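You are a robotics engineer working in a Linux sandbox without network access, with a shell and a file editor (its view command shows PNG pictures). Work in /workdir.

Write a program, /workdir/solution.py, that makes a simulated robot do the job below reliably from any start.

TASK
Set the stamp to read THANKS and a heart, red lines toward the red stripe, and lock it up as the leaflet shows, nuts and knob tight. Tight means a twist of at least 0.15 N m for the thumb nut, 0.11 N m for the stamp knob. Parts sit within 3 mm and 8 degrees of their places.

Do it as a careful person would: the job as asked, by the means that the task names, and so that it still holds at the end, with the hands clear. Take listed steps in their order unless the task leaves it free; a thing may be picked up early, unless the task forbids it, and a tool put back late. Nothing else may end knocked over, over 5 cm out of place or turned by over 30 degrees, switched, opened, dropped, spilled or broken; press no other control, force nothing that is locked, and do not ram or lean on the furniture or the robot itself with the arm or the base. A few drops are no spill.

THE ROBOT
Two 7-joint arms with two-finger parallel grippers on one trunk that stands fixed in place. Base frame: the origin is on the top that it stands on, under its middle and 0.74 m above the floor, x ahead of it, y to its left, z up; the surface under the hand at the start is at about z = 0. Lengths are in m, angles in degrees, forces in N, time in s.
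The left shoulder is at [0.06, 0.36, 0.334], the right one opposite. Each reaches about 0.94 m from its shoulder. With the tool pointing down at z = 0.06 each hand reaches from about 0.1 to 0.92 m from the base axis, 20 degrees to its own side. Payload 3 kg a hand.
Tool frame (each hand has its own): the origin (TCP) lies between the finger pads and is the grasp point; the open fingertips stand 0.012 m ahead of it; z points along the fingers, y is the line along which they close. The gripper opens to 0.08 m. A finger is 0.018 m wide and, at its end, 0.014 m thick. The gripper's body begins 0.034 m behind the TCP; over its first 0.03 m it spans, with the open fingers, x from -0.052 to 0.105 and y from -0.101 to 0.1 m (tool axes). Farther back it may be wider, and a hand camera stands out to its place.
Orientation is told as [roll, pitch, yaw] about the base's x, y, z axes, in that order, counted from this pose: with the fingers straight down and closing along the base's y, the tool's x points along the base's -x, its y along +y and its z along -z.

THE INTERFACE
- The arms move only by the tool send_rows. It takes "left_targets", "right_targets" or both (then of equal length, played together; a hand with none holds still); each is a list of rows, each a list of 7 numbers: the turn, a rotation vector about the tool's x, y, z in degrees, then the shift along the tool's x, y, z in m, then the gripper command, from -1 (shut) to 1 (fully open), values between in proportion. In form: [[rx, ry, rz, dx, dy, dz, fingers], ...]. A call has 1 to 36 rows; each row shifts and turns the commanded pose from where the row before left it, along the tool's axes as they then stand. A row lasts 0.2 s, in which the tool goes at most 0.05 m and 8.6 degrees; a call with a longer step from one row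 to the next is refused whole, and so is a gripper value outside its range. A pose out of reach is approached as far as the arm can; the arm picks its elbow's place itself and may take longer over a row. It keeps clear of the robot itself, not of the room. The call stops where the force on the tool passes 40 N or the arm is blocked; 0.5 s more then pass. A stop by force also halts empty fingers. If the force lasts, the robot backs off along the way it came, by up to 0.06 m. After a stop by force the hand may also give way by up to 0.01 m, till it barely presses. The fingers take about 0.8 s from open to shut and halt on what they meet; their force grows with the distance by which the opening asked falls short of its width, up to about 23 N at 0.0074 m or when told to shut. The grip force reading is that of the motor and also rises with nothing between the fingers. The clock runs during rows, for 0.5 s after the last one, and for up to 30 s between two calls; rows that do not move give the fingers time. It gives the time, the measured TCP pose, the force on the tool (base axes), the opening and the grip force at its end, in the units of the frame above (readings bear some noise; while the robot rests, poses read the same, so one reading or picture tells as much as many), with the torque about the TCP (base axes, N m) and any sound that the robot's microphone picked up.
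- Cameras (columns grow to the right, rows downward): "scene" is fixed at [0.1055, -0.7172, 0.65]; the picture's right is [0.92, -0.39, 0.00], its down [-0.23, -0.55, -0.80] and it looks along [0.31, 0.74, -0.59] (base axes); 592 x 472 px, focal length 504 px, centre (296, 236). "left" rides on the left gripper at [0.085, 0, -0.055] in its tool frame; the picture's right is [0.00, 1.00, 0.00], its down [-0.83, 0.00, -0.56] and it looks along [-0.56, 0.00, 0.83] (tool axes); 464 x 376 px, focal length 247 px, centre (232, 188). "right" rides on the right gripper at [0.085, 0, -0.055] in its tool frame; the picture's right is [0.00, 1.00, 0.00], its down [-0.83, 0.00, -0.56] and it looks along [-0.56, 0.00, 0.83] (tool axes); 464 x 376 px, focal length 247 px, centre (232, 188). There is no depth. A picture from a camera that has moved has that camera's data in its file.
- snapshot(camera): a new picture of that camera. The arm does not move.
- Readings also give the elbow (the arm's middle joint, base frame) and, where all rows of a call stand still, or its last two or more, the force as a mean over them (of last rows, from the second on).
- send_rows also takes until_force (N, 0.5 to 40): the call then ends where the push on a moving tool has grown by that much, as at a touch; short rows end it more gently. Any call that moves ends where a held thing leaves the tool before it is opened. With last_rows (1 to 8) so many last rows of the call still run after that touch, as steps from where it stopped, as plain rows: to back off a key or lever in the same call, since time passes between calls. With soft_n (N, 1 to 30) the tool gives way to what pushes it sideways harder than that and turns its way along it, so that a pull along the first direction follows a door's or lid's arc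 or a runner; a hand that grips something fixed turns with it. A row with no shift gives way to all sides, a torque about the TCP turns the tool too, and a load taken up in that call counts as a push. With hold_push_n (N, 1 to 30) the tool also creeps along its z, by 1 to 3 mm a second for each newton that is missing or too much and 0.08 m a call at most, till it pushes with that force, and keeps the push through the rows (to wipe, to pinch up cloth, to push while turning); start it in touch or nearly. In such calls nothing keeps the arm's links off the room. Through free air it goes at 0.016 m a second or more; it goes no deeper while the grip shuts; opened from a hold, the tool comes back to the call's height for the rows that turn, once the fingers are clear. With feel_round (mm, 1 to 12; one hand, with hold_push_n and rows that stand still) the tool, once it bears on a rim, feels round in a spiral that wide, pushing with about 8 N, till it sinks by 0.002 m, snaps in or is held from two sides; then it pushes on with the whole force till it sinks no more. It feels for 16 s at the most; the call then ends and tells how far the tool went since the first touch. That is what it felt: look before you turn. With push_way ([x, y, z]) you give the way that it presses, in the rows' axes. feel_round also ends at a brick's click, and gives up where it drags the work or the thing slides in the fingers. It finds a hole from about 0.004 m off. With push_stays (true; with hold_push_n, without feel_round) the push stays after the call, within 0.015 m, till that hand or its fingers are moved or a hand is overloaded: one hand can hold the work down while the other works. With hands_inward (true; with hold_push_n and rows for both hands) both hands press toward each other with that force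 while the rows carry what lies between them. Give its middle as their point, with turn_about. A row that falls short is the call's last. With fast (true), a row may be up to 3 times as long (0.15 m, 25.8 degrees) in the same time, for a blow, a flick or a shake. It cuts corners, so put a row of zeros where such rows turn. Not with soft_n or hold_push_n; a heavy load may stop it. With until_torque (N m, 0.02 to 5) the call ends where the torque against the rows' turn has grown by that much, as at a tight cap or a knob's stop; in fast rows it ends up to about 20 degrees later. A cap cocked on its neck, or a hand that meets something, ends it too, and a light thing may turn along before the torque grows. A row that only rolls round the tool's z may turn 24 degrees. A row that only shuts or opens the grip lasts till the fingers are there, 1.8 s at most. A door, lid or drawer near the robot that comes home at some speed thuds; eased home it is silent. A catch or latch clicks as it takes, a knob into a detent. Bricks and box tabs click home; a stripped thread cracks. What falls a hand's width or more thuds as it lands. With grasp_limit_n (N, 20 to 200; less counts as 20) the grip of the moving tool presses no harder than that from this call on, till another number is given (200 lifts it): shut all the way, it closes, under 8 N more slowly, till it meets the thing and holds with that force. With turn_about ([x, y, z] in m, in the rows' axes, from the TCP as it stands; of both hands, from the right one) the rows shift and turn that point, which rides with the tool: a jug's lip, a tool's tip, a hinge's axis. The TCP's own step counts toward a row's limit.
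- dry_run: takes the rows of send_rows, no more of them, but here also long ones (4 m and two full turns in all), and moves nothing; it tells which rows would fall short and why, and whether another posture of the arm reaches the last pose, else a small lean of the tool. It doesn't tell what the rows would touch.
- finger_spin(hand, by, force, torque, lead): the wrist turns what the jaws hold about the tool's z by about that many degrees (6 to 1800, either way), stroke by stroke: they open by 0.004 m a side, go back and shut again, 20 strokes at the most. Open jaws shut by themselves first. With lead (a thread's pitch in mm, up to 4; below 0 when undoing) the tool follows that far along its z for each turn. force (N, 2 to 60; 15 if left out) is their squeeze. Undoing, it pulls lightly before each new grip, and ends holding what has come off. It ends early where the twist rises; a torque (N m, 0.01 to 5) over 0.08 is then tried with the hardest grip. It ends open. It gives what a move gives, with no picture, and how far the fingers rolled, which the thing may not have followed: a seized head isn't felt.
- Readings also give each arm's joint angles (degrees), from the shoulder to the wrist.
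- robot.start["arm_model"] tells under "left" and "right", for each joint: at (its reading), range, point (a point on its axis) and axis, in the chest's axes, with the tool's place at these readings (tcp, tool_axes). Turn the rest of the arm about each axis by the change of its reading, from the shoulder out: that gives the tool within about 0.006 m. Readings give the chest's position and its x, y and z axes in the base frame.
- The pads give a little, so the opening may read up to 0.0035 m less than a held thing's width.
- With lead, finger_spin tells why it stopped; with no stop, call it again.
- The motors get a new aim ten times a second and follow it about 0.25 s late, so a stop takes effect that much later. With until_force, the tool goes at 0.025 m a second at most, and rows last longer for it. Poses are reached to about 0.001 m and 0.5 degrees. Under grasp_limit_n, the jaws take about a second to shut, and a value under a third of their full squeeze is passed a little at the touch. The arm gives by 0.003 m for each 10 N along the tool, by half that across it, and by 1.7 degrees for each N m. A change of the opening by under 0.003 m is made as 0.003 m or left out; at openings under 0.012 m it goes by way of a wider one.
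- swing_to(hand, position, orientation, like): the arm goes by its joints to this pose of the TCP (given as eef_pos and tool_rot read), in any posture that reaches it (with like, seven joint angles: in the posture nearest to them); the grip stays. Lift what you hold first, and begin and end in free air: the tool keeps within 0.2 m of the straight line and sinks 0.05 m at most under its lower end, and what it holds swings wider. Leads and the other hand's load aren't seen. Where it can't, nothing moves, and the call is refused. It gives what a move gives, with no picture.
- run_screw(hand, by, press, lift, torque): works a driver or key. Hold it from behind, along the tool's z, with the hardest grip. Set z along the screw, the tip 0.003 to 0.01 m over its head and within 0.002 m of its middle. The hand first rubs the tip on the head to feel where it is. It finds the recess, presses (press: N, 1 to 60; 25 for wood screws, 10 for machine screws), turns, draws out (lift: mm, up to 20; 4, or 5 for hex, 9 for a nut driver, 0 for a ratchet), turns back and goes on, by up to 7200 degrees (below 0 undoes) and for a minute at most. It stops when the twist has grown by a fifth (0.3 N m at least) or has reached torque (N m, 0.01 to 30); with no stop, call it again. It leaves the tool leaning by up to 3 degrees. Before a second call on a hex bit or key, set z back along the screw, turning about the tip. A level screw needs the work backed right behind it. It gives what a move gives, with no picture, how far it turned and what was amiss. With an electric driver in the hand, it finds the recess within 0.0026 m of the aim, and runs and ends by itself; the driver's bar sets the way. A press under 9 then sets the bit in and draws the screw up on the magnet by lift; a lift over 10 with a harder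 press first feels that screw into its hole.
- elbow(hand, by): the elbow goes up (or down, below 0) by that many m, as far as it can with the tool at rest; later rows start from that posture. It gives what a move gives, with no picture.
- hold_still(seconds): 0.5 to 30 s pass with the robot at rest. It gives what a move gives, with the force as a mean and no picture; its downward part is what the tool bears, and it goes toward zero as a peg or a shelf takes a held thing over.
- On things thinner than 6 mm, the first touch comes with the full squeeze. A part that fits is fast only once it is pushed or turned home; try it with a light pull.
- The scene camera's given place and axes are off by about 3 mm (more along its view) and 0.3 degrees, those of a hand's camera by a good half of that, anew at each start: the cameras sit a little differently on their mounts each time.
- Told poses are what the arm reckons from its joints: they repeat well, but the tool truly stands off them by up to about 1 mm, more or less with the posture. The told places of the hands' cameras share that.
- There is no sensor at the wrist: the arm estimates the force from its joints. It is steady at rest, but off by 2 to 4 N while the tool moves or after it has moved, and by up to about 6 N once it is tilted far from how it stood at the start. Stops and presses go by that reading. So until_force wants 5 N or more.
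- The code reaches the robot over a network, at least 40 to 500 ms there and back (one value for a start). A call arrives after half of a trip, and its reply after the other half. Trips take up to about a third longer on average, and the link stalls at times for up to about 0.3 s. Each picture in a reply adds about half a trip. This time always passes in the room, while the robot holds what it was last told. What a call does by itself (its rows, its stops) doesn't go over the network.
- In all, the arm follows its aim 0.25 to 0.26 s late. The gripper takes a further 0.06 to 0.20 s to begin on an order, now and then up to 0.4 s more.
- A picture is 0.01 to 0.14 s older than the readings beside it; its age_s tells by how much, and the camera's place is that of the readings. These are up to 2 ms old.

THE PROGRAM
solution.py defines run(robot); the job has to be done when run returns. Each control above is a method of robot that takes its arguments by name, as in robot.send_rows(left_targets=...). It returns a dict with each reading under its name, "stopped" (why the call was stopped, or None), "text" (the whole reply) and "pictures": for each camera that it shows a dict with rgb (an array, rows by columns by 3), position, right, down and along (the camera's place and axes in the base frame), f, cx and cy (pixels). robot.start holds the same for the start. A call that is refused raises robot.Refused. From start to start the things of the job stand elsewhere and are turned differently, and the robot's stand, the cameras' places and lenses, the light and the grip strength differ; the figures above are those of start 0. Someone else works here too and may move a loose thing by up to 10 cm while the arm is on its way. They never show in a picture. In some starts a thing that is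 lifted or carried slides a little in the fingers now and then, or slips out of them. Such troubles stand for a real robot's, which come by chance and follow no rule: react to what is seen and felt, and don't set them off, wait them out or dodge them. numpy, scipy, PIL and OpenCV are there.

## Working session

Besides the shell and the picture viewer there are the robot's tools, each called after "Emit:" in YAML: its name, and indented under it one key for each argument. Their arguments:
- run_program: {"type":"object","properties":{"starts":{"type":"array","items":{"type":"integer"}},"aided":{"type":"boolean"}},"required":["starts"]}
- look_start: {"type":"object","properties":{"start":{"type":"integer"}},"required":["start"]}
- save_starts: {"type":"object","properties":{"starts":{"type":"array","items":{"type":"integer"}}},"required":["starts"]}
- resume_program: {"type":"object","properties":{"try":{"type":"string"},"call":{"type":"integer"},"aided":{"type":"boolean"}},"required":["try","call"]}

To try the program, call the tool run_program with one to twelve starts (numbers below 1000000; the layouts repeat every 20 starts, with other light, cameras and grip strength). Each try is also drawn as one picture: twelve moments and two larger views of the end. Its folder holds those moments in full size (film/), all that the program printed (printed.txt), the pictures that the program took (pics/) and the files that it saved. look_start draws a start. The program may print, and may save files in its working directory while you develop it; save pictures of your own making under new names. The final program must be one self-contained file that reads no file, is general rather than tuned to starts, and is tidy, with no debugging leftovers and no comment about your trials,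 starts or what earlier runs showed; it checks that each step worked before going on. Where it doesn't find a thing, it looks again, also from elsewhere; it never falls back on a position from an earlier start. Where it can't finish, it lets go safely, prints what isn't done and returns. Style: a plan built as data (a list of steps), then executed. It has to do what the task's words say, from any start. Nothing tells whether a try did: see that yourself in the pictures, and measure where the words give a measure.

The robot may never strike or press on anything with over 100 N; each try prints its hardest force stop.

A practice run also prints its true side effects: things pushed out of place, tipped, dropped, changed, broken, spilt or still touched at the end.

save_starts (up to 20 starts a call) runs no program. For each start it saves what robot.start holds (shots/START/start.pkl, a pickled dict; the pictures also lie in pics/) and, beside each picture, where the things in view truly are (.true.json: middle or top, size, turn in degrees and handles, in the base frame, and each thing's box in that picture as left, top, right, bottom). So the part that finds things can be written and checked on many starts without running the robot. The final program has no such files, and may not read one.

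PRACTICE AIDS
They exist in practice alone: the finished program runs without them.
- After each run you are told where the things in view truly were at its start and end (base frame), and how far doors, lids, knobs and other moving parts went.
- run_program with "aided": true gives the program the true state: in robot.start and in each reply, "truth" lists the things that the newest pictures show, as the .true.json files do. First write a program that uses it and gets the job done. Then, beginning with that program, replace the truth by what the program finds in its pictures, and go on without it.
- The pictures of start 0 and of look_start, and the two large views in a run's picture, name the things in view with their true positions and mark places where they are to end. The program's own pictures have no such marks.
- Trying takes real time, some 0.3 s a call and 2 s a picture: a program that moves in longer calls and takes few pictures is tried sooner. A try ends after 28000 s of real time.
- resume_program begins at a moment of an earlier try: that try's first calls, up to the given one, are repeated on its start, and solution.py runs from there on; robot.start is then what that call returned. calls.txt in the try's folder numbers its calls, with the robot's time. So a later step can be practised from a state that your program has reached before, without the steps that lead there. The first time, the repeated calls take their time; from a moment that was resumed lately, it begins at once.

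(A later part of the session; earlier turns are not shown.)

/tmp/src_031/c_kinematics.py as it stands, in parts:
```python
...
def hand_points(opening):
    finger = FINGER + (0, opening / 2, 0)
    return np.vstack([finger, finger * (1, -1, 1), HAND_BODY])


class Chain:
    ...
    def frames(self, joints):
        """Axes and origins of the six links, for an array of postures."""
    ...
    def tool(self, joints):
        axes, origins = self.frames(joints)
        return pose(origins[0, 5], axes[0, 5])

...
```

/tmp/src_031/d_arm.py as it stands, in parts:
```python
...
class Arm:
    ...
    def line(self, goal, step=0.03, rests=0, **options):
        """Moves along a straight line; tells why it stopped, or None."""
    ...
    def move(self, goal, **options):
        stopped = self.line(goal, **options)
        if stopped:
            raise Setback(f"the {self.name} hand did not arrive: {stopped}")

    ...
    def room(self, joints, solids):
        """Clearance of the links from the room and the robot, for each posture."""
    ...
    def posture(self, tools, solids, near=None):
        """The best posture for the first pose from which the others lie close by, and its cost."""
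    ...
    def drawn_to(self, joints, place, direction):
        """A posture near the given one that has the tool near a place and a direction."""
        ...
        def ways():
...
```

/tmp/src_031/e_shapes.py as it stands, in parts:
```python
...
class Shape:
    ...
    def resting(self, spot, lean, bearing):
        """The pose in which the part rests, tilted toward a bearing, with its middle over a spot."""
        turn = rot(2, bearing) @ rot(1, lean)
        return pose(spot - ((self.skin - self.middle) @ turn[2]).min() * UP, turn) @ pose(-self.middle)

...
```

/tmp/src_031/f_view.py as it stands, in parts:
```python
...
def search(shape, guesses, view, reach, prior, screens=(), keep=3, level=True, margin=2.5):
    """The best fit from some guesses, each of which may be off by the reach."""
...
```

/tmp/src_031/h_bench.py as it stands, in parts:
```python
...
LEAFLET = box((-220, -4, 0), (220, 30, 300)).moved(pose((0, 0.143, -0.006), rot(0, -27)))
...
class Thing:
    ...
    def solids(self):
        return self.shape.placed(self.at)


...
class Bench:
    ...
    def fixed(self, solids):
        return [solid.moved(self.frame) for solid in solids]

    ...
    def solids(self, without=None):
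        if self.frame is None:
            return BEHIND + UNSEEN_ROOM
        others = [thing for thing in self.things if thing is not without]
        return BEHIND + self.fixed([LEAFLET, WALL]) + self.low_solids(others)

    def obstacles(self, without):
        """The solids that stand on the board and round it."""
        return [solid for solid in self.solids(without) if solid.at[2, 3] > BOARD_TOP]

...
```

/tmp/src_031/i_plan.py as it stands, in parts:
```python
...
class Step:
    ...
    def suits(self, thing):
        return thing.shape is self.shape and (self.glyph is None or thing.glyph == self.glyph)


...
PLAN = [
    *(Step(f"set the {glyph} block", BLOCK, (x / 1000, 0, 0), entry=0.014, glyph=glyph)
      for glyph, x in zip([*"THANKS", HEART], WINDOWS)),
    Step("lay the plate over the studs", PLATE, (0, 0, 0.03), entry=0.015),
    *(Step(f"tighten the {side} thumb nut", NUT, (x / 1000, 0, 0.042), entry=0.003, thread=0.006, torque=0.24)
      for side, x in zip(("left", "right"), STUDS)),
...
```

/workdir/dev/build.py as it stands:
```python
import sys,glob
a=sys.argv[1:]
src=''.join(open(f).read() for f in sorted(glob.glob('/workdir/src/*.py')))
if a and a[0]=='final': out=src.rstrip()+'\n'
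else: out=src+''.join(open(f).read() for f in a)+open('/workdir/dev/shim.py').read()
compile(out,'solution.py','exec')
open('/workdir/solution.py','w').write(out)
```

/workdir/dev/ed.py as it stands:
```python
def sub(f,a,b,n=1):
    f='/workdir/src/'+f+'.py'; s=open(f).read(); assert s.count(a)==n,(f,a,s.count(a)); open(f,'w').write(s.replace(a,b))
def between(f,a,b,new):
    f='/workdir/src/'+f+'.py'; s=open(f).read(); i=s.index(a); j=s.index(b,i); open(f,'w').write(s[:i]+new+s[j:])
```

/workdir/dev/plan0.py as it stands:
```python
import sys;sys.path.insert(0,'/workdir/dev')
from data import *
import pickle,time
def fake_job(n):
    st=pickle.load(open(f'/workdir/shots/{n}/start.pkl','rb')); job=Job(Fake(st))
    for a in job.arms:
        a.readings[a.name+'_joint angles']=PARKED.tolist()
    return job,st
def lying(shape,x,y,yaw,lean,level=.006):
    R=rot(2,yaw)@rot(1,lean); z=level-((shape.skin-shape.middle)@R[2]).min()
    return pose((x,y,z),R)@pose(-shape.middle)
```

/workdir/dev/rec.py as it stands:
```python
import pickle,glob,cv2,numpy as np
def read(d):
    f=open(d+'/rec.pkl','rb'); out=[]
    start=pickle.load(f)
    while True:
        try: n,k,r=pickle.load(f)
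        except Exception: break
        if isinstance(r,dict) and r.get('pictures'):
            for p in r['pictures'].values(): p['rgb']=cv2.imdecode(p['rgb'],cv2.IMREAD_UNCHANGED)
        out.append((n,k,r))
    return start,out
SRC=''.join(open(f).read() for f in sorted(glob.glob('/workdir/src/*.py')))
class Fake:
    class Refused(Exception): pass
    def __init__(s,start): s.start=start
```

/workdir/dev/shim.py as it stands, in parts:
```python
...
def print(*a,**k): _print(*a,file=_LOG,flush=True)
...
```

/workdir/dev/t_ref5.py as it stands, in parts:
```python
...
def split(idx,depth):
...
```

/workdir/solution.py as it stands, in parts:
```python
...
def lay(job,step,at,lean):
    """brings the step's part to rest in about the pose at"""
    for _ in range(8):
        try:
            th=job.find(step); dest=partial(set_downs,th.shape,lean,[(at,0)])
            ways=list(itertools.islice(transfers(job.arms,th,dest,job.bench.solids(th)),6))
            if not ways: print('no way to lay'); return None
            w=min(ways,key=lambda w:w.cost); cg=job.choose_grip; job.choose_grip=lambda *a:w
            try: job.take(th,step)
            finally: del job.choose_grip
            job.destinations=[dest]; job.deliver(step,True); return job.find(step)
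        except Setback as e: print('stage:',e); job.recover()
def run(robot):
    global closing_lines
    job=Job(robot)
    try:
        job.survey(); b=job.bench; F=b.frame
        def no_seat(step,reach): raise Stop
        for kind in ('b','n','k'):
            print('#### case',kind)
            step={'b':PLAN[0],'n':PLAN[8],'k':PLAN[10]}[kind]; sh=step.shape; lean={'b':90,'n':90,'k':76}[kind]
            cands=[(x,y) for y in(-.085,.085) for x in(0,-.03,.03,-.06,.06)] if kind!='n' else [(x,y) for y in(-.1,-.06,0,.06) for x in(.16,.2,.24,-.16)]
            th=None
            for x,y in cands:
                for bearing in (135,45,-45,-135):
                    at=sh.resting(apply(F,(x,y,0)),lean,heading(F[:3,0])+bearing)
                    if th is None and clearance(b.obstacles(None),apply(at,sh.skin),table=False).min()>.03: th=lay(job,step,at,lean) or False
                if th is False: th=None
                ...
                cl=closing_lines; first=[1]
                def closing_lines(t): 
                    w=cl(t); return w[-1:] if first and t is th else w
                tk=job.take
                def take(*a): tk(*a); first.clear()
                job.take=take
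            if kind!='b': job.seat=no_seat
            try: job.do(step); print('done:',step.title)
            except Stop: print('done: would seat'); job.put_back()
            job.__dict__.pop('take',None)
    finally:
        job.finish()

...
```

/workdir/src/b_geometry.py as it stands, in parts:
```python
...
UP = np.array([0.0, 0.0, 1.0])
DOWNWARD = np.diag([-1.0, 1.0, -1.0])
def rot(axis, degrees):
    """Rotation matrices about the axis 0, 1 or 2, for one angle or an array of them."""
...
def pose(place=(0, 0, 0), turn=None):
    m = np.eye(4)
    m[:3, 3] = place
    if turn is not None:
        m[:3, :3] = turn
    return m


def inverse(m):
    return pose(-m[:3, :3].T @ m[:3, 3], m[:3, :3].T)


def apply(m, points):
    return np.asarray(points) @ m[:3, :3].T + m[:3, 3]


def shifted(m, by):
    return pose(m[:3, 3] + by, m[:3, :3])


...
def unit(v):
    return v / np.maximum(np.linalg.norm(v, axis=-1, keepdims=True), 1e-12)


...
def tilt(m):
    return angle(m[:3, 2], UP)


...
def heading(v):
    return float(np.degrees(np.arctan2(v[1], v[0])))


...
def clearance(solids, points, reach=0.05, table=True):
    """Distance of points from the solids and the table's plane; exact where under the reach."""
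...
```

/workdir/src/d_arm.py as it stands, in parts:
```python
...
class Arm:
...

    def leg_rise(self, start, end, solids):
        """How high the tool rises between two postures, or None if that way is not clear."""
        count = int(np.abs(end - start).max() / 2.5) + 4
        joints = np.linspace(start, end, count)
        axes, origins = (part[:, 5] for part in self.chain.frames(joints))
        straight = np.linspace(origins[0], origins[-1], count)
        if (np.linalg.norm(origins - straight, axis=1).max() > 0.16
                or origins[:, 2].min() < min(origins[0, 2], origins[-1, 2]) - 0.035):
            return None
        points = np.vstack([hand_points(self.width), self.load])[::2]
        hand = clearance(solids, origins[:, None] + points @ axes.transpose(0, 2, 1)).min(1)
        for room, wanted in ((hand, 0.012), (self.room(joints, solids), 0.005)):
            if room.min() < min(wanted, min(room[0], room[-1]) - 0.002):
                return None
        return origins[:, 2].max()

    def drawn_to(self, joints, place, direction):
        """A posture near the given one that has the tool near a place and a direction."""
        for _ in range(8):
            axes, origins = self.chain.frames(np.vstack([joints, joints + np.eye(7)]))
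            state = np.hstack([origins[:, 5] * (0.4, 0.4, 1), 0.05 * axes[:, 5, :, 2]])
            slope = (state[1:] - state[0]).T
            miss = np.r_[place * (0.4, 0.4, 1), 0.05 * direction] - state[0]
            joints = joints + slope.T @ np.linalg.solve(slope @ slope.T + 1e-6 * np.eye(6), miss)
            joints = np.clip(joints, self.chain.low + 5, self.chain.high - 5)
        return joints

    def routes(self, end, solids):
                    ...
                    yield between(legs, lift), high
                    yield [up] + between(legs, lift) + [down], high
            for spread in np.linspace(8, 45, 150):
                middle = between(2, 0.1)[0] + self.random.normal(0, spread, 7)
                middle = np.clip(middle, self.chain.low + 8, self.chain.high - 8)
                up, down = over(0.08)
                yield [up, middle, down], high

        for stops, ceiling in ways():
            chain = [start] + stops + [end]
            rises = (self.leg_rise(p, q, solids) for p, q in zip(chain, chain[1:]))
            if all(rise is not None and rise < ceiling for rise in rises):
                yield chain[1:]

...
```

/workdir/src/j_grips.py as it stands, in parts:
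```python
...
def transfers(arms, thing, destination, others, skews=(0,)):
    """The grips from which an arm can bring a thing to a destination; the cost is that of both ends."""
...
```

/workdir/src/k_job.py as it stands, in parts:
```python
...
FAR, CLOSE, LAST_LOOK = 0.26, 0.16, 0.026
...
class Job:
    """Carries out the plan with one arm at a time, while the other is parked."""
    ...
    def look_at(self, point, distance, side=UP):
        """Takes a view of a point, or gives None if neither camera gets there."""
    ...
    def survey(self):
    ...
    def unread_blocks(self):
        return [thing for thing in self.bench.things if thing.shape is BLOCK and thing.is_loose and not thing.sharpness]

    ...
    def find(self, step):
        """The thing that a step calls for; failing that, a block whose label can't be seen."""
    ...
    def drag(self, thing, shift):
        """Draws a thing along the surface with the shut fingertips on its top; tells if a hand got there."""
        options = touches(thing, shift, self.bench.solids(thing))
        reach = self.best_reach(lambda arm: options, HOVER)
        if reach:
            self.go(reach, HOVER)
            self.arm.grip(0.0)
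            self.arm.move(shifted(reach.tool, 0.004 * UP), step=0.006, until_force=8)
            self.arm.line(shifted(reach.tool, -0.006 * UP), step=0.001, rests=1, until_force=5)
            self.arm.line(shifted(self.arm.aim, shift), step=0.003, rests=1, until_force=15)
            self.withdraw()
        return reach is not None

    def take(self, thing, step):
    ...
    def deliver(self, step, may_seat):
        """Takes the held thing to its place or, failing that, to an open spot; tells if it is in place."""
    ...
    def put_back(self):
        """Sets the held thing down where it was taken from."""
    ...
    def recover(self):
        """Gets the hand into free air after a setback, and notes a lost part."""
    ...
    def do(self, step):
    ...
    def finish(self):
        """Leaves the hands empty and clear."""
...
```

```bash
cd /workdir && cat > /tmp/t85.py <<'E'
import sys;sys.path.insert(0,'/workdir/dev')
from plan0 import *
st,calls=read('/workdir/runs/035_start85'); job=Job(Fake(st)); b=job.bench; b.frame=pose((.403,.01,.006),rot(2,-90)); a=job.arms[1]
for i in (42,44,45,46,47,48):
    n,k,r=calls[i]
    T=pose(k['position'],Rotation.from_euler('xyz',k['orientation'],degrees=True).as_matrix()@DOWNWARD)
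    M=pose(r['right_eef_pos'],Rotation.from_euler('xyz',r['right_tool_rot'],degrees=True).as_matrix()@DOWNWARD)
    print(i+1,np.round(k['position'],3),'hand-leaflet planned',round(1000*clearance(b.fixed([LEAFLET]),apply(T,hand_points(.08))).min()),'reached',round(1000*clearance(b.fixed([LEAFLET]),apply(M,hand_points(.08))).min()),'links',(1000*a.room(np.array([k['like']]),b.solids())).round())
E
OMP_NUM_THREADS=1 python3 /tmp/t85.py
cat > dev/t_way.py <<'E'
"""least model clearance (hand vs leaflet/wall, links) at the swing targets of runs"""
import sys;sys.path.insert(0,'/workdir/dev')
from plan0 import *
import re
for d in sys.argv[1:]:
    st,calls=read(d); job=Job(Fake(st)); b=job.bench
    m=re.search(r'frame \[([^\]]*)\]',open(d+'/log.txt').read()); b.frame=pose(np.array(m[1].split(),float),rot(2,-90)); out=[]; rd=dict(st)
    for i,(n,k,r) in enumerate(calls):
        if n=='swing_to' and isinstance(r,dict):
            a=job.arms[k['hand']=='right']; q=np.array([k['like']])
            h=clearance(b.solids(),apply(a.chain.tool(q[0]),hand_points(r[a.name+'_width']))).min(); l=a.room(q,b.solids())[0]
            if h<.006 or l<.003: out.append(f"#{i+1}:{1000*h:.0f}/{1000*l:.0f}")
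    print(d,out)
E
OMP_NUM_THREADS=1 python3 dev/t_way.py runs/030_start* runs/029_start* | grep -v '\[\]' | cut -c1-200
```

```text
43 [0.483 0.231 0.093] hand-leaflet planned 45 reached 44 links [43.]
45 [0.506 0.103 0.106] hand-leaflet planned 15 reached 14 links [31.]
46 [ 0.525 -0.028  0.103] hand-leaflet planned -16 reached -16 links [24.]
47 [ 0.544 -0.159  0.1  ] hand-leaflet planned -17 reached -16 links [15.]
48 [ 0.552 -0.195  0.092] hand-leaflet planned -17 reached -17 links [12.]
49 [ 0.559 -0.284  0.182] hand-leaflet planned 19 reached 19 links [45.]
runs/030_start71 ['#34:-1/45']
runs/030_start72 ['#33:2/45']
runs/030_start75 ['#301:141/1']
runs/030_start79 ['#34:4/45', '#198:101/3']
runs/030_start89 ['#33:2/45']
runs/029_start49 ['#33:3/45']
runs/029_start62 ['#34:-6/45']
runs/029_start66 ['#36:3/45']
runs/029_start69 ['#34:3/45']
```

```bash
cd /workdir && python3 - <<'E'
import sys;sys.path.insert(0,'dev')
from ed import *
between('d_arm','    def leg_rise(self','    def drawn_to(','''    def slack(self, joints, solids):
        """The tool's place, and by how much the loaded hand and the links are clearer than need be, by posture."""
        axes, origins = (part[:, 5] for part in self.chain.frames(joints))
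        points = np.vstack([hand_points(self.width), self.load])[::2]
        hand = clearance(solids, origins[:, None] + points @ axes.transpose(0, 2, 1)).min(1)
        return origins, np.column_stack([hand - 0.012, self.room(joints, solids) - 0.005])

    def leg_rise(self, start, end, solids, route_ends):
        """How high the tool rises between two postures, or None if that way is not clear.

        Only close to a tight end of the whole route may the way be about as tight as there.
        """
        count = int(np.abs(end - start).max() / 2.5) + 4
        joints = np.linspace(start, end, count)
        places = self.chain.frames(joints)[1][:, 5]
        straight = np.linspace(places[0], places[-1], count)
        if (np.linalg.norm(places - straight, axis=1).max() > 0.16
                or places[:, 2].min() < min(places[0, 2], places[-1, 2]) - 0.035):
            return None
        least = np.min([slack - 0.002 + 0.1 * np.linalg.norm(places - place, axis=1, keepdims=True)
                        for place, slack in zip(*route_ends)], axis=0)
        return places[:, 2].max() if (self.slack(joints, solids)[1] >= np.minimum(0, least)).all() else None

''')
sub('d_arm','''        for stops, ceiling in ways():
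            chain = [start] + stops + [end]
            rises = (self.leg_rise(p, q, solids) for p, q in zip(chain, chain[1:]))''','''        route_ends = self.slack(np.array([start, end]), solids)
        for stops, ceiling in ways():
            chain = [start] + stops + [end]
            rises = (self.leg_rise(p, q, solids, route_ends) for p, q in zip(chain, chain[1:]))''')
E
for s in 80 81 92; do n=$(grep -n 'push to frame' runs/035_start$s/log.txt | head -1 | cut -d: -f1); sed -n "$((n)),$((n+8))p" runs/035_start$s/log.txt | grep -E 'find' | cut -c1-200; done; cat dev/replay.py | head -40
cat > dev/t_route.py <<'E'
"""t_route.py RUNS: for every travel of the recorded runs (start posture -> end posture), does a route still exist, and with how many legs"""
import sys;sys.path.insert(0,'/workdir/dev')
E
```

```text
< find cpu0.7 knob@[0.316,-0.013,0.022]t76| stamp knob err(tool) [-0.1  0.6 -0.8] tilt 76.0/74 yaw -136.0/103.0
< find cpu1.5 knob@[0.271,-0.055,0.022]t76| stamp knob err(tool) [ 0.3 -0.2 -0.6] tilt 76.0/75 yaw 39.2/-79.0
< find cpu2.6 knob@[0.312,-0.086,0.022]t76| stamp knob err(tool) [ 0.3  0.1 -0.6] tilt 76.0/75 yaw 51.0/168.0
"""replays a recorded run with a given source dir; dumps hold measurements"""
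import sys,glob,pickle,builtins;sys.path.insert(0,'/workdir/dev')
from rec import read
src,d=sys.argv[1:3]
exec(''.join(open(f).read() for f in sorted(glob.glob(src+'/*.py'))))
class End(BaseException): pass
class Replay:
    class Refused(Exception): pass
    def __init__(s,d): s.start,s.calls=read(d); s.n=0
    def __getattr__(s,name):
        def f(**k):
            if s.n>=len(s.calls): raise End
            n,kk,r=s.calls[s.n]; s.n+=1
            if n!=name: print('diverged at',s.n); raise End
            if isinstance(r,str): raise s.Refused(r)
            s.last=r; return r
        return f
R=Replay(d); out=[]; _mh=measured_hold
def measured_hold(shape,hold,view,screens,is_lifted):
    h,s=_mh(shape,hold,view,screens,is_lifted)
    p=[p for p in R.last['pictures'].values()][0]
    T=[t for t in R.last.get('truth',[]) if shape.name in t['name'] and 'frame' not in t['name']]
    t=min(T,key=lambda t:np.linalg.norm(t['centre']-view.tool[:3,3]),default=None)
    out.append(dict(d=d,n=R.n,shape=shape.name,hold=hold,pic=p,tool=view.tool,mount=inverse(view.tool)@view.camera,width=view.opening,screens=[(x.at,x.half,x.profile) for x in screens],lifted=is_lifted,old=h,t=t))
    return h,s
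try: run(R)
except End: pass
pickle.dump(out,open('/tmp/holds_'+d.split('/')[-1]+'.pkl','wb')); print(d,len(out),R.n,len(R.calls))
```

```bash
cd /workdir && rm dev/t_route.py; python3 - <<'E'
import sys;sys.path.insert(0,'dev')
from ed import *
sub('k_job','''            self.arm.line(shifted(self.arm.aim, shift), step=0.003''','''            self.arm.move(shifted(self.arm.aim, -0.002 * UP))
            self.arm.line(shifted(self.arm.aim, shift), step=0.003''')
E
cat > dev/x_stage.py <<'E'


# ======== dev: staged hard cases
class Stop(Exception): pass
def lay(job,step,places,lean):
    """brings the step's part to rest in about one of the poses"""
    for _ in range(5):
        try:
            th=job.find(step)
            if abs(tilt(th.at)-lean)<10 and min(np.linalg.norm(th.middle-apply(at,th.shape.middle)) for at in places)<.012: return th
            dest=partial(set_downs,th.shape,lean,[(at,0) for at in places])
            ways=list(itertools.islice(transfers(job.arms,th,dest,job.bench.solids(th)),6))
            if not ways: print('no way to lay'); return None
            w=min(ways,key=lambda w:w.cost); job.choose_grip=lambda *a:w
            try: job.take(th,step)
            finally: del job.choose_grip
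            job.destinations=[dest]; job.deliver(step,True)
        except Setback as e: print('stage:',e); job.recover()
def run(robot):
    job=Job(robot)
    try:
        job.survey(); b=job.bench; F=b.frame
        def no_seat(step,reach): raise Stop
        def places(sh,lean,cands,bearings):
            P=[sh.resting(apply(F,(x,y,0)),lean,heading(F[:3,0])+a) for x,y in cands for a in bearings]
            return [at for at in P if clearance(b.obstacles(None),apply(at,sh.skin),table=False).min()>.025]
        for kind in ('b','n','k'):
            print('#### case',kind); job.last_place=None
            if kind=='b':
                for t in job.unread_blocks(): job.look_at(t.middle,CLOSE,unit(t.at[:3,2]+1.05*UP))
                step=[s for s in PLAN[:7] for t in b.things if s.suits(t) and tilt(t.at)>45][0]
            else: step={'n':PLAN[8],'k':PLAN[10]}[kind]
            sh=step.shape
            if kind!='n':
                lean={'b':90,'k':76}[kind]
                th=lay(job,step,places(sh,lean,[(x,y) for y in(-.075,.075) for x in(0,-.03,.03,-.06,.06)],(135,45,-45,-135)),lean)
                if not th: continue
                for _ in range(1 if kind=='b' else 2):
                    yy=apply(inverse(F)@th.at,sh.skin)[:,1]; d=-np.sign(yy.mean())*(np.abs(yy).min()-.0205)
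                    print('push to frame',d,job.drag(th,F[:3,1]*d)); th=job.find(step)
            else:
                C=[(x,y) for y in(-.1,-.04,.04) for x in(.16,.2,.24)]
                th=lay(job,step,places(sh,90,C,range(0,360,45)),90) and lay(job,step,places(sh,180,C,range(0,360,45)),180)
                if not th: continue
            if kind!='b': job.seat=no_seat
            try: job.do(step); print('done:',step.title)
            except Stop: print('done: would seat'); job.put_back()
    finally:
        job.finish()
E
python3 dev/build.py dev/x_log.py dev/x_stage.py
```

```text
(no output)
```

Emit:
run_program:
  starts: [81,86,93,95,96]
  aided: true

```text
start 81: the program ran to its end; ended at 70 s after 32 calls; force stops 0; side effects: none; picture: runs/036_start81/film.png
truly, at the start (base frame, m): letter k block middle [0.288, 0.146, 0.021], turned -100.0 degrees; heart block middle [0.26, 0.02, 0.021], turned 122.0 degrees; letter a block middle [0.328, 0.404, 0.015], turned -180.0 degrees; letter s block middle [0.192, -0.013, 0.021], turned -11.0 degrees; letter t block middle [0.313, 0.235, 0.021], turned 60.0 degrees; letter n block middle [0.297, 0.024, 0.021], turned 18.0 degrees; letter h block middle [0.183, 0.05, 0.021], turned -63.0 degrees; locking plate middle [0.372, -0.225, 0.02], turned -89.0 degrees; thumb nut middle [0.447, -0.248, 0.013], turned -129.0 degrees; thumb nut middle [0.299, -0.189, 0.013], turned -179.0 degrees; stamp knob middle [0.312, -0.313, 0.021], turned 132.0 degrees; letter e block middle [0.408, 0.191, 0.021], turned -90.0 degrees; stamp leaflet middle [0.593, 0.01, 0.133], turned -90.0 degrees; letter r block middle [0.268, 0.315, 0.021], turned 0.0 degrees; stamp frame middle [0.353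, 0.01, 0.029], turned -90.0 degrees; stamp parts board middle [0.323, 0.01, 0.008], turned -90.0 degrees
truly, at the end (base frame, m): letter k block middle [0.288, 0.146, 0.021], turned -100.0 degrees; heart block middle [0.26, 0.02, 0.021], turned 122.0 degrees; letter a block middle [0.328, 0.404, 0.015], turned -180.0 degrees; letter s block middle [0.192, -0.013, 0.021], turned -11.0 degrees; letter t block middle [0.313, 0.235, 0.021], turned 60.0 degrees; letter n block middle [0.297, 0.024, 0.021], turned 18.0 degrees; letter h block middle [0.183, 0.05, 0.021], turned -63.0 degrees; locking plate middle [0.372, -0.225, 0.02], turned -89.0 degrees; thumb nut middle [0.447, -0.248, 0.013], turned -129.0 degrees; thumb nut middle [0.299, -0.189, 0.013], turned -179.0 degrees; stamp knob middle [0.312, -0.313, 0.021], turned 132.0 degrees; teal stitched napkin middle [0.286, 0.602, 0.001], its own corners [[0.418, 0.48, 0.001], [0.409, 0.724, 0.002], [0.162, 0.718, 0.001], [0.171, 0.474, 0.003]], 100% lying open
CRASH Traceback (most recent call last):
  File "solution.py", line 2097, in run
    try: _run(_Spy(robot))
         ~~~~^^^^^^^^^^^^^
  File "solution.py", line 2043, in run
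    step=[s for s in PLAN[:7] for t in b.things if s.suits(t) and tilt(t.at)>45][0]
         ~~~~~~~~~~~~~~~~~~~~~~~~~~~~~~~~~~~~~~~~~~~~~~~~~~~~~~~~~~~~~~~~~~~~~~~^^^
IndexError: list index out of range

start 86: the program ran to its end; ended at 72 s after 31 calls; force stops 0; side effects: none; picture: runs/036_start86/film.png
truly, at the start (base frame, m): letter k block middle [0.191, 0.083, 0.021], turned -87.0 degrees; letter a block middle [0.29, 0.122, 0.021], turned -74.0 degrees; letter t block middle [0.422, 0.009, 0.021], turned -149.0 degrees; letter n block middle [0.197, 0.199, 0.021], turned 81.0 degrees; letter h block middle [0.301, 0.371, 0.015], turned -61.0 degrees; locking plate middle [0.429, -0.374, 0.014], turned -110.0 degrees; thumb nut middle [0.315, -0.302, 0.013], turned -2.0 degrees; thumb nut middle [0.275, -0.243, 0.013], turned -38.0 degrees; stamp knob middle [0.329, -0.37, 0.021], turned -118.0 degrees; stamp leaflet middle [0.593, -0.04, 0.133], turned -90.0 degrees; stamp frame middle [0.353, -0.04, 0.029], turned -90.0 degrees; stamp parts board middle [0.323, -0.04, 0.008], turned -90.0 degrees; letter r block middle [0.268, 0.265, 0.021], turned 0.0 degrees
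truly, at the end (base frame, m): letter k block middle [0.191, 0.083, 0.021], turned -87.0 degrees; letter a block middle [0.29, 0.122, 0.021], turned -74.0 degrees; letter n block middle [0.197, 0.199, 0.021], turned 81.0 degrees; letter h block middle [0.301, 0.371, 0.015], turned -61.0 degrees; locking plate middle [0.429, -0.374, 0.014], turned -110.0 degrees; thumb nut middle [0.315, -0.302, 0.013], turned -2.0 degrees; thumb nut middle [0.275, -0.243, 0.013], turned -38.0 degrees; stamp knob middle [0.329, -0.37, 0.021], turned -118.0 degrees; teal stitched napkin middle [0.286, 0.552, 0.001], its own corners [[0.418, 0.43, 0.001], [0.409, 0.674, 0.002], [0.163, 0.668, 0.001], [0.171, 0.424, 0.003]], 100% lying open
CRASH Traceback (most recent call last):
  File "solution.py", line 2097, in run
    try: _run(_Spy(robot))
         ~~~~^^^^^^^^^^^^^
  File "solution.py", line 2043, in run
    step=[s for s in PLAN[:7] for t in b.things if s.suits(t) and tilt(t.at)>45][0]
         ~~~~~~~~~~~~~~~~~~~~~~~~~~~~~~~~~~~~~~~~~~~~~~~~~~~~~~~~~~~~~~~~~~~~~~~^^^
IndexError: list index out of range

start 93: the program ran to its end; ended at 75 s after 32 calls; force stops 0; side effects: none; picture: runs/036_start93/film.png
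truly, at the start (base frame, m): letter k block middle [0.358, 0.354, 0.015], turned -78.0 degrees; heart block middle [0.284, 0.072, 0.021], turned -11.0 degrees; letter a block middle [0.398, 0.283, 0.021], turned 79.0 degrees; letter s block middle [0.293, -0.004, 0.021], turned -158.0 degrees; letter t block middle [0.323, 0.086, 0.021], turned -159.0 degrees; letter n block middle [0.3, 0.191, 0.021], turned -54.0 degrees; letter h block middle [0.205, 0.026, 0.021], turned 84.0 degrees; locking plate middle [0.413, -0.391, 0.014], turned 31.0 degrees; thumb nut middle [0.297, -0.297, 0.013], turned -170.0 degrees; thumb nut middle [0.432, -0.294, 0.013], turned 19.0 degrees; stamp knob middle [0.28, -0.182, 0.021], turned 178.0 degrees; stamp leaflet middle [0.601, -0.024, 0.133], turned -90.0 degrees; stamp frame middle [0.353, -0.04, 0.029], turned -90.0 degrees; stamp parts board middle [0.323, -0.04, 0.008], turned -90.0 degrees; letter e block middle [0.408, 0.141, 0.021], turned -90.0 degrees; letter r block middle [0.268, 0.265, 0.021], turned 0.0 degrees
truly, at the end (base frame, m): letter k block middle [0.358, 0.354, 0.015], turned -78.0 degrees; heart block middle [0.284, 0.072, 0.021], turned -11.0 degrees; letter a block middle [0.398, 0.283, 0.021], turned 79.0 degrees; letter s block middle [0.293, -0.004, 0.021], turned -158.0 degrees; letter t block middle [0.323, 0.086, 0.021], turned -159.0 degrees; letter n block middle [0.3, 0.191, 0.021], turned -54.0 degrees; letter h block middle [0.205, 0.026, 0.021], turned 84.0 degrees; locking plate middle [0.413, -0.391, 0.014], turned 31.0 degrees; thumb nut middle [0.297, -0.297, 0.013], turned -170.0 degrees; thumb nut middle [0.432, -0.294, 0.013], turned 19.0 degrees; stamp knob middle [0.28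, -0.182, 0.021], turned 178.0 degrees; teal stitched napkin middle [0.286, 0.552, 0.001], its own corners [[0.418, 0.43, 0.001], [0.409, 0.674, 0.002], [0.162, 0.668, 0.001], [0.171, 0.424, 0.003]], 100% lying open
CRASH Traceback (most recent call last):
  File "solution.py", line 2097, in run
    try: _run(_Spy(robot))
         ~~~~^^^^^^^^^^^^^
  File "solution.py", line 2043, in run
    step=[s for s in PLAN[:7] for t in b.things if s.suits(t) and tilt(t.at)>45][0]
         ~~~~~~~~~~~~~~~~~~~~~~~~~~~~~~~~~~~~~~~~~~~~~~~~~~~~~~~~~~~~~~~~~~~~~~~^^^
IndexError: list index out of range

start 95: the program ran to its end; ended at 73 s after 32 calls; force stops 0; side effects: none; picture: runs/036_start95/film.png
truly, at the start (base frame, m): letter k block middle [0.367, 0.352, 0.015], turned -155.0 degrees; heart block middle [0.372, 0.234, 0.021], turned 42.0 degrees; letter a block middle [0.195, 0.113, 0.021], turned 63.0 degrees; letter s block middle [0.306, -0.099, 0.021], turned 174.0 degrees; letter t block middle [0.452, -0.024, 0.021], turned -38.0 degrees; letter n block middle [0.272, 0.033, 0.021], turned 8.0 degrees; letter h block middle [0.288, -0.03, 0.021], turned -51.0 degrees; locking plate middle [0.398, -0.285, 0.024], turned -90.0 degrees; thumb nut middle [0.455, -0.339, 0.013], turned 54.0 degrees; thumb nut middle [0.296, -0.149, 0.013], turned -136.0 degrees; stamp knob middle [0.303, -0.358, 0.021], turned 59.0 degrees; stamp leaflet middle [0.593, -0.04, 0.133], turned -90.0 degrees; letter e block middle [0.408, 0.141, 0.021], turned -90.0 degrees; stamp frame middle [0.353, -0.04, 0.029], turned -90.0 degrees; stamp parts board middle [0.323, -0.04, 0.008], turned -90.0 degrees; letter r block middle [0.268, 0.265, 0.021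], turned 0.0 degrees
truly, at the end (base frame, m): letter k block middle [0.367, 0.352, 0.015], turned -155.0 degrees; heart block middle [0.372, 0.234, 0.021], turned 42.0 degrees; letter a block middle [0.195, 0.113, 0.021], turned 63.0 degrees; letter s block middle [0.306, -0.099, 0.021], turned 174.0 degrees; letter t block middle [0.452, -0.024, 0.021], turned -38.0 degrees; letter n block middle [0.272, 0.033, 0.021], turned 8.0 degrees; letter h block middle [0.288, -0.03, 0.021], turned -51.0 degrees; locking plate middle [0.398, -0.285, 0.024], turned -90.0 degrees; thumb nut middle [0.455, -0.339, 0.013], turned 54.0 degrees; thumb nut middle [0.296, -0.149, 0.013], turned -136.0 degrees; stamp knob middle [0.303, -0.358, 0.021], turned 59.0 degrees; teal stitched napkin middle [0.286, 0.552, 0.001], its own corners [[0.418, 0.43, 0.001], [0.409, 0.674, 0.002], [0.163, 0.668, 0.001], [0.171, 0.424, 0.003]], 100% lying open
CRASH Traceback (most recent call last):
  File "solution.py", line 2097, in run
    try: _run(_Spy(robot))
         ~~~~^^^^^^^^^^^^^
  File "solution.py", line 2043, in run
    step=[s for s in PLAN[:7] for t in b.things if s.suits(t) and tilt(t.at)>45][0]
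         ~~~~~~~~~~~~~~~~~~~~~~~~~~~~~~~~~~~~~~~~~~~~~~~~~~~~~~~~~~~~~~~~~~~~~~~^^^
IndexError: list index out of range

start 96: the program ran to its end; ended at 94 s after 34 calls; force stops 0; side effects: none; picture: runs/036_start96/film.png
truly, at the start (base frame, m): letter k block middle [0.227, 0.279, 0.021], turned -120.0 degrees; heart block middle [0.442, 0.404, 0.015], turned -107.0 degrees; letter a block middle [0.33, 0.118, 0.021], turned 111.0 degrees; letter s block middle [0.269, 0.329, 0.021], turned -84.0 degrees; letter t block middle [0.394, 0.17, 0.021], turned -9.0 degrees; letter n block middle [0.316, 0.176, 0.021], turned 147.0 degrees; letter h block middle [0.248, 0.222, 0.021], turned -45.0 degrees; locking plate middle [0.409, -0.29, 0.014], turned -70.0 degrees; thumb nut middle [0.514, -0.28, 0.013], turned 157.0 degrees; thumb nut middle [0.353, -0.079, 0.013], turned 168.0 degrees; stamp knob middle [0.328, -0.305, 0.028], turned -90.0 degrees; stamp leaflet middle [0.643, 0.01, 0.133], turned -90.0 degrees; letter e block middle [0.458, 0.191, 0.021], turned -90.0 degrees; stamp frame middle [0.403, 0.01, 0.029], turned -90.0 degrees; letter r block middle [0.318, 0.315, 0.021], turned 0.0 degrees; stamp parts board middle [0.373, 0.01, 0.008], turned -90.0 degrees
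truly, at the end (base frame, m): letter k block middle [0.227, 0.279, 0.021], turned -120.0 degrees; heart block middle [0.442, 0.404, 0.015], turned -107.0 degrees; letter a block middle [0.33, 0.118, 0.021], turned 111.0 degrees; letter s block middle [0.269, 0.329, 0.021], turned -84.0 degrees; letter t block middle [0.394, 0.17, 0.021], turned -9.0 degrees; letter n block middle [0.316, 0.176, 0.021], turned 147.0 degrees; letter h block middle [0.248, 0.222, 0.021], turned -45.0 degrees; locking plate middle [0.409, -0.29, 0.014], turned -70.0 degrees; thumb nut middle [0.514, -0.28, 0.013], turned 157.0 degrees; thumb nut middle [0.353, -0.079, 0.013], turned 168.0 degrees; stamp knob middle [0.328, -0.305, 0.028], turned -90.0 degrees; teal stitched napkin middle [0.336, 0.602, 0.001], its own corners [[0.468, 0.48, 0.001], [0.459, 0.724, 0.002], [0.213, 0.718, 0.001], [0.221, 0.474, 0.003]], 100% lying open; letter r block middle [0.318, 0.315, 0.021], turned 0.0 degrees
CRASH Traceback (most recent call last):
  File "solution.py", line 2097, in run
    try: _run(_Spy(robot))
         ~~~~^^^^^^^^^^^^^
  File "solution.py", line 2043, in run
    step=[s for s in PLAN[:7] for t in b.things if s.suits(t) and tilt(t.at)>45][0]
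         ~~~~~~~~~~~~~~~~~~~~~~~~~~~~~~~~~~~~~~~~~~~~~~~~~~~~~~~~~~~~~~~~~~~~~~~^^^
IndexError: list index out of range
```

```bash
cd /workdir && cat dev/x_stage.py && cat dev/build.py && ls src && wc -l src/*
```

```text
# ======== dev: staged hard cases
class Stop(Exception): pass
def lay(job,step,places,lean):
    """brings the step's part to rest in about one of the poses"""
    for _ in range(5):
        try:
            th=job.find(step)
            if abs(tilt(th.at)-lean)<10 and min(np.linalg.norm(th.middle-apply(at,th.shape.middle)) for at in places)<.012: return th
            dest=partial(set_downs,th.shape,lean,[(at,0) for at in places])
            ways=list(itertools.islice(transfers(job.arms,th,dest,job.bench.solids(th)),6))
            if not ways: print('no way to lay'); return None
            w=min(ways,key=lambda w:w.cost); job.choose_grip=lambda *a:w
            try: job.take(th,step)
            finally: del job.choose_grip
            job.destinations=[dest]; job.deliver(step,True)
        except Setback as e: print('stage:',e); job.recover()
def run(robot):
    job=Job(robot)
    try:
        job.survey(); b=job.bench; F=b.frame
        def no_seat(step,reach): raise Stop
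        def places(sh,lean,cands,bearings):
            P=[sh.resting(apply(F,(x,y,0)),lean,heading(F[:3,0])+a) for x,y in cands for a in bearings]
            return [at for at in P if clearance(b.obstacles(None),apply(at,sh.skin),table=False).min()>.025]
        for kind in ('b','n','k'):
            print('#### case',kind); job.last_place=None
            if kind=='b':
                for t in job.unread_blocks(): job.look_at(t.middle,CLOSE,unit(t.at[:3,2]+1.05*UP))
                step=[s for s in PLAN[:7] for t in b.things if s.suits(t) and tilt(t.at)>45][0]
            else: step={'n':PLAN[8],'k':PLAN[10]}[kind]
            sh=step.shape
            if kind!='n':
                lean={'b':90,'k':76}[kind]
                th=lay(job,step,places(sh,lean,[(x,y) for y in(-.075,.075) for x in(0,-.03,.03,-.06,.06)],(135,45,-45,-135)),lean)
                if not th: continue
                for _ in range(1 if kind=='b' else 2):
                    yy=apply(inverse(F)@th.at,sh.skin)[:,1]; d=-np.sign(yy.mean())*(np.abs(yy).min()-.0205)
                    print('push to frame',d,job.drag(th,F[:3,1]*d)); th=job.find(step)
            else:
                C=[(x,y) for y in(-.1,-.04,.04) for x in(.16,.2,.24)]
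                th=lay(job,step,places(sh,90,C,range(0,360,45)),90) and lay(job,step,places(sh,180,C,range(0,360,45)),180)
                if not th: continue
            if kind!='b': job.seat=no_seat
            try: job.do(step); print('done:',step.title)
            except Stop: print('done: would seat'); job.put_back()
    finally:
        job.finish()
import sys,glob
a=sys.argv[1:]
src=''.join(open(f).read() for f in sorted(glob.glob('/workdir/src/*.py')))
if a and a[0]=='final': out=src.rstrip()+'\n'
else: out=src+''.join(open(f).read() for f in a)+open('/workdir/dev/shim.py').read()
compile(out,'solution.py','exec')
open('/workdir/solution.py','w').write(out)
a_head.py
b_geometry.py
c_kinematics.py
d_arm.py
e_shapes.py
f_view.py
g_labels.py
h_bench.py
i_plan.py
j_grips.py
k_job.py
   18 src/a_head.py
  158 src/b_geometry.py
  107 src/c_kinematics.py
  255 src/d_arm.py
  163 src/e_shapes.py
  210 src/f_view.py
   62 src/g_labels.py
  288 src/h_bench.py
   28 src/i_plan.py
  293 src/j_grips.py
  398 src/k_job.py
 1980 total
```

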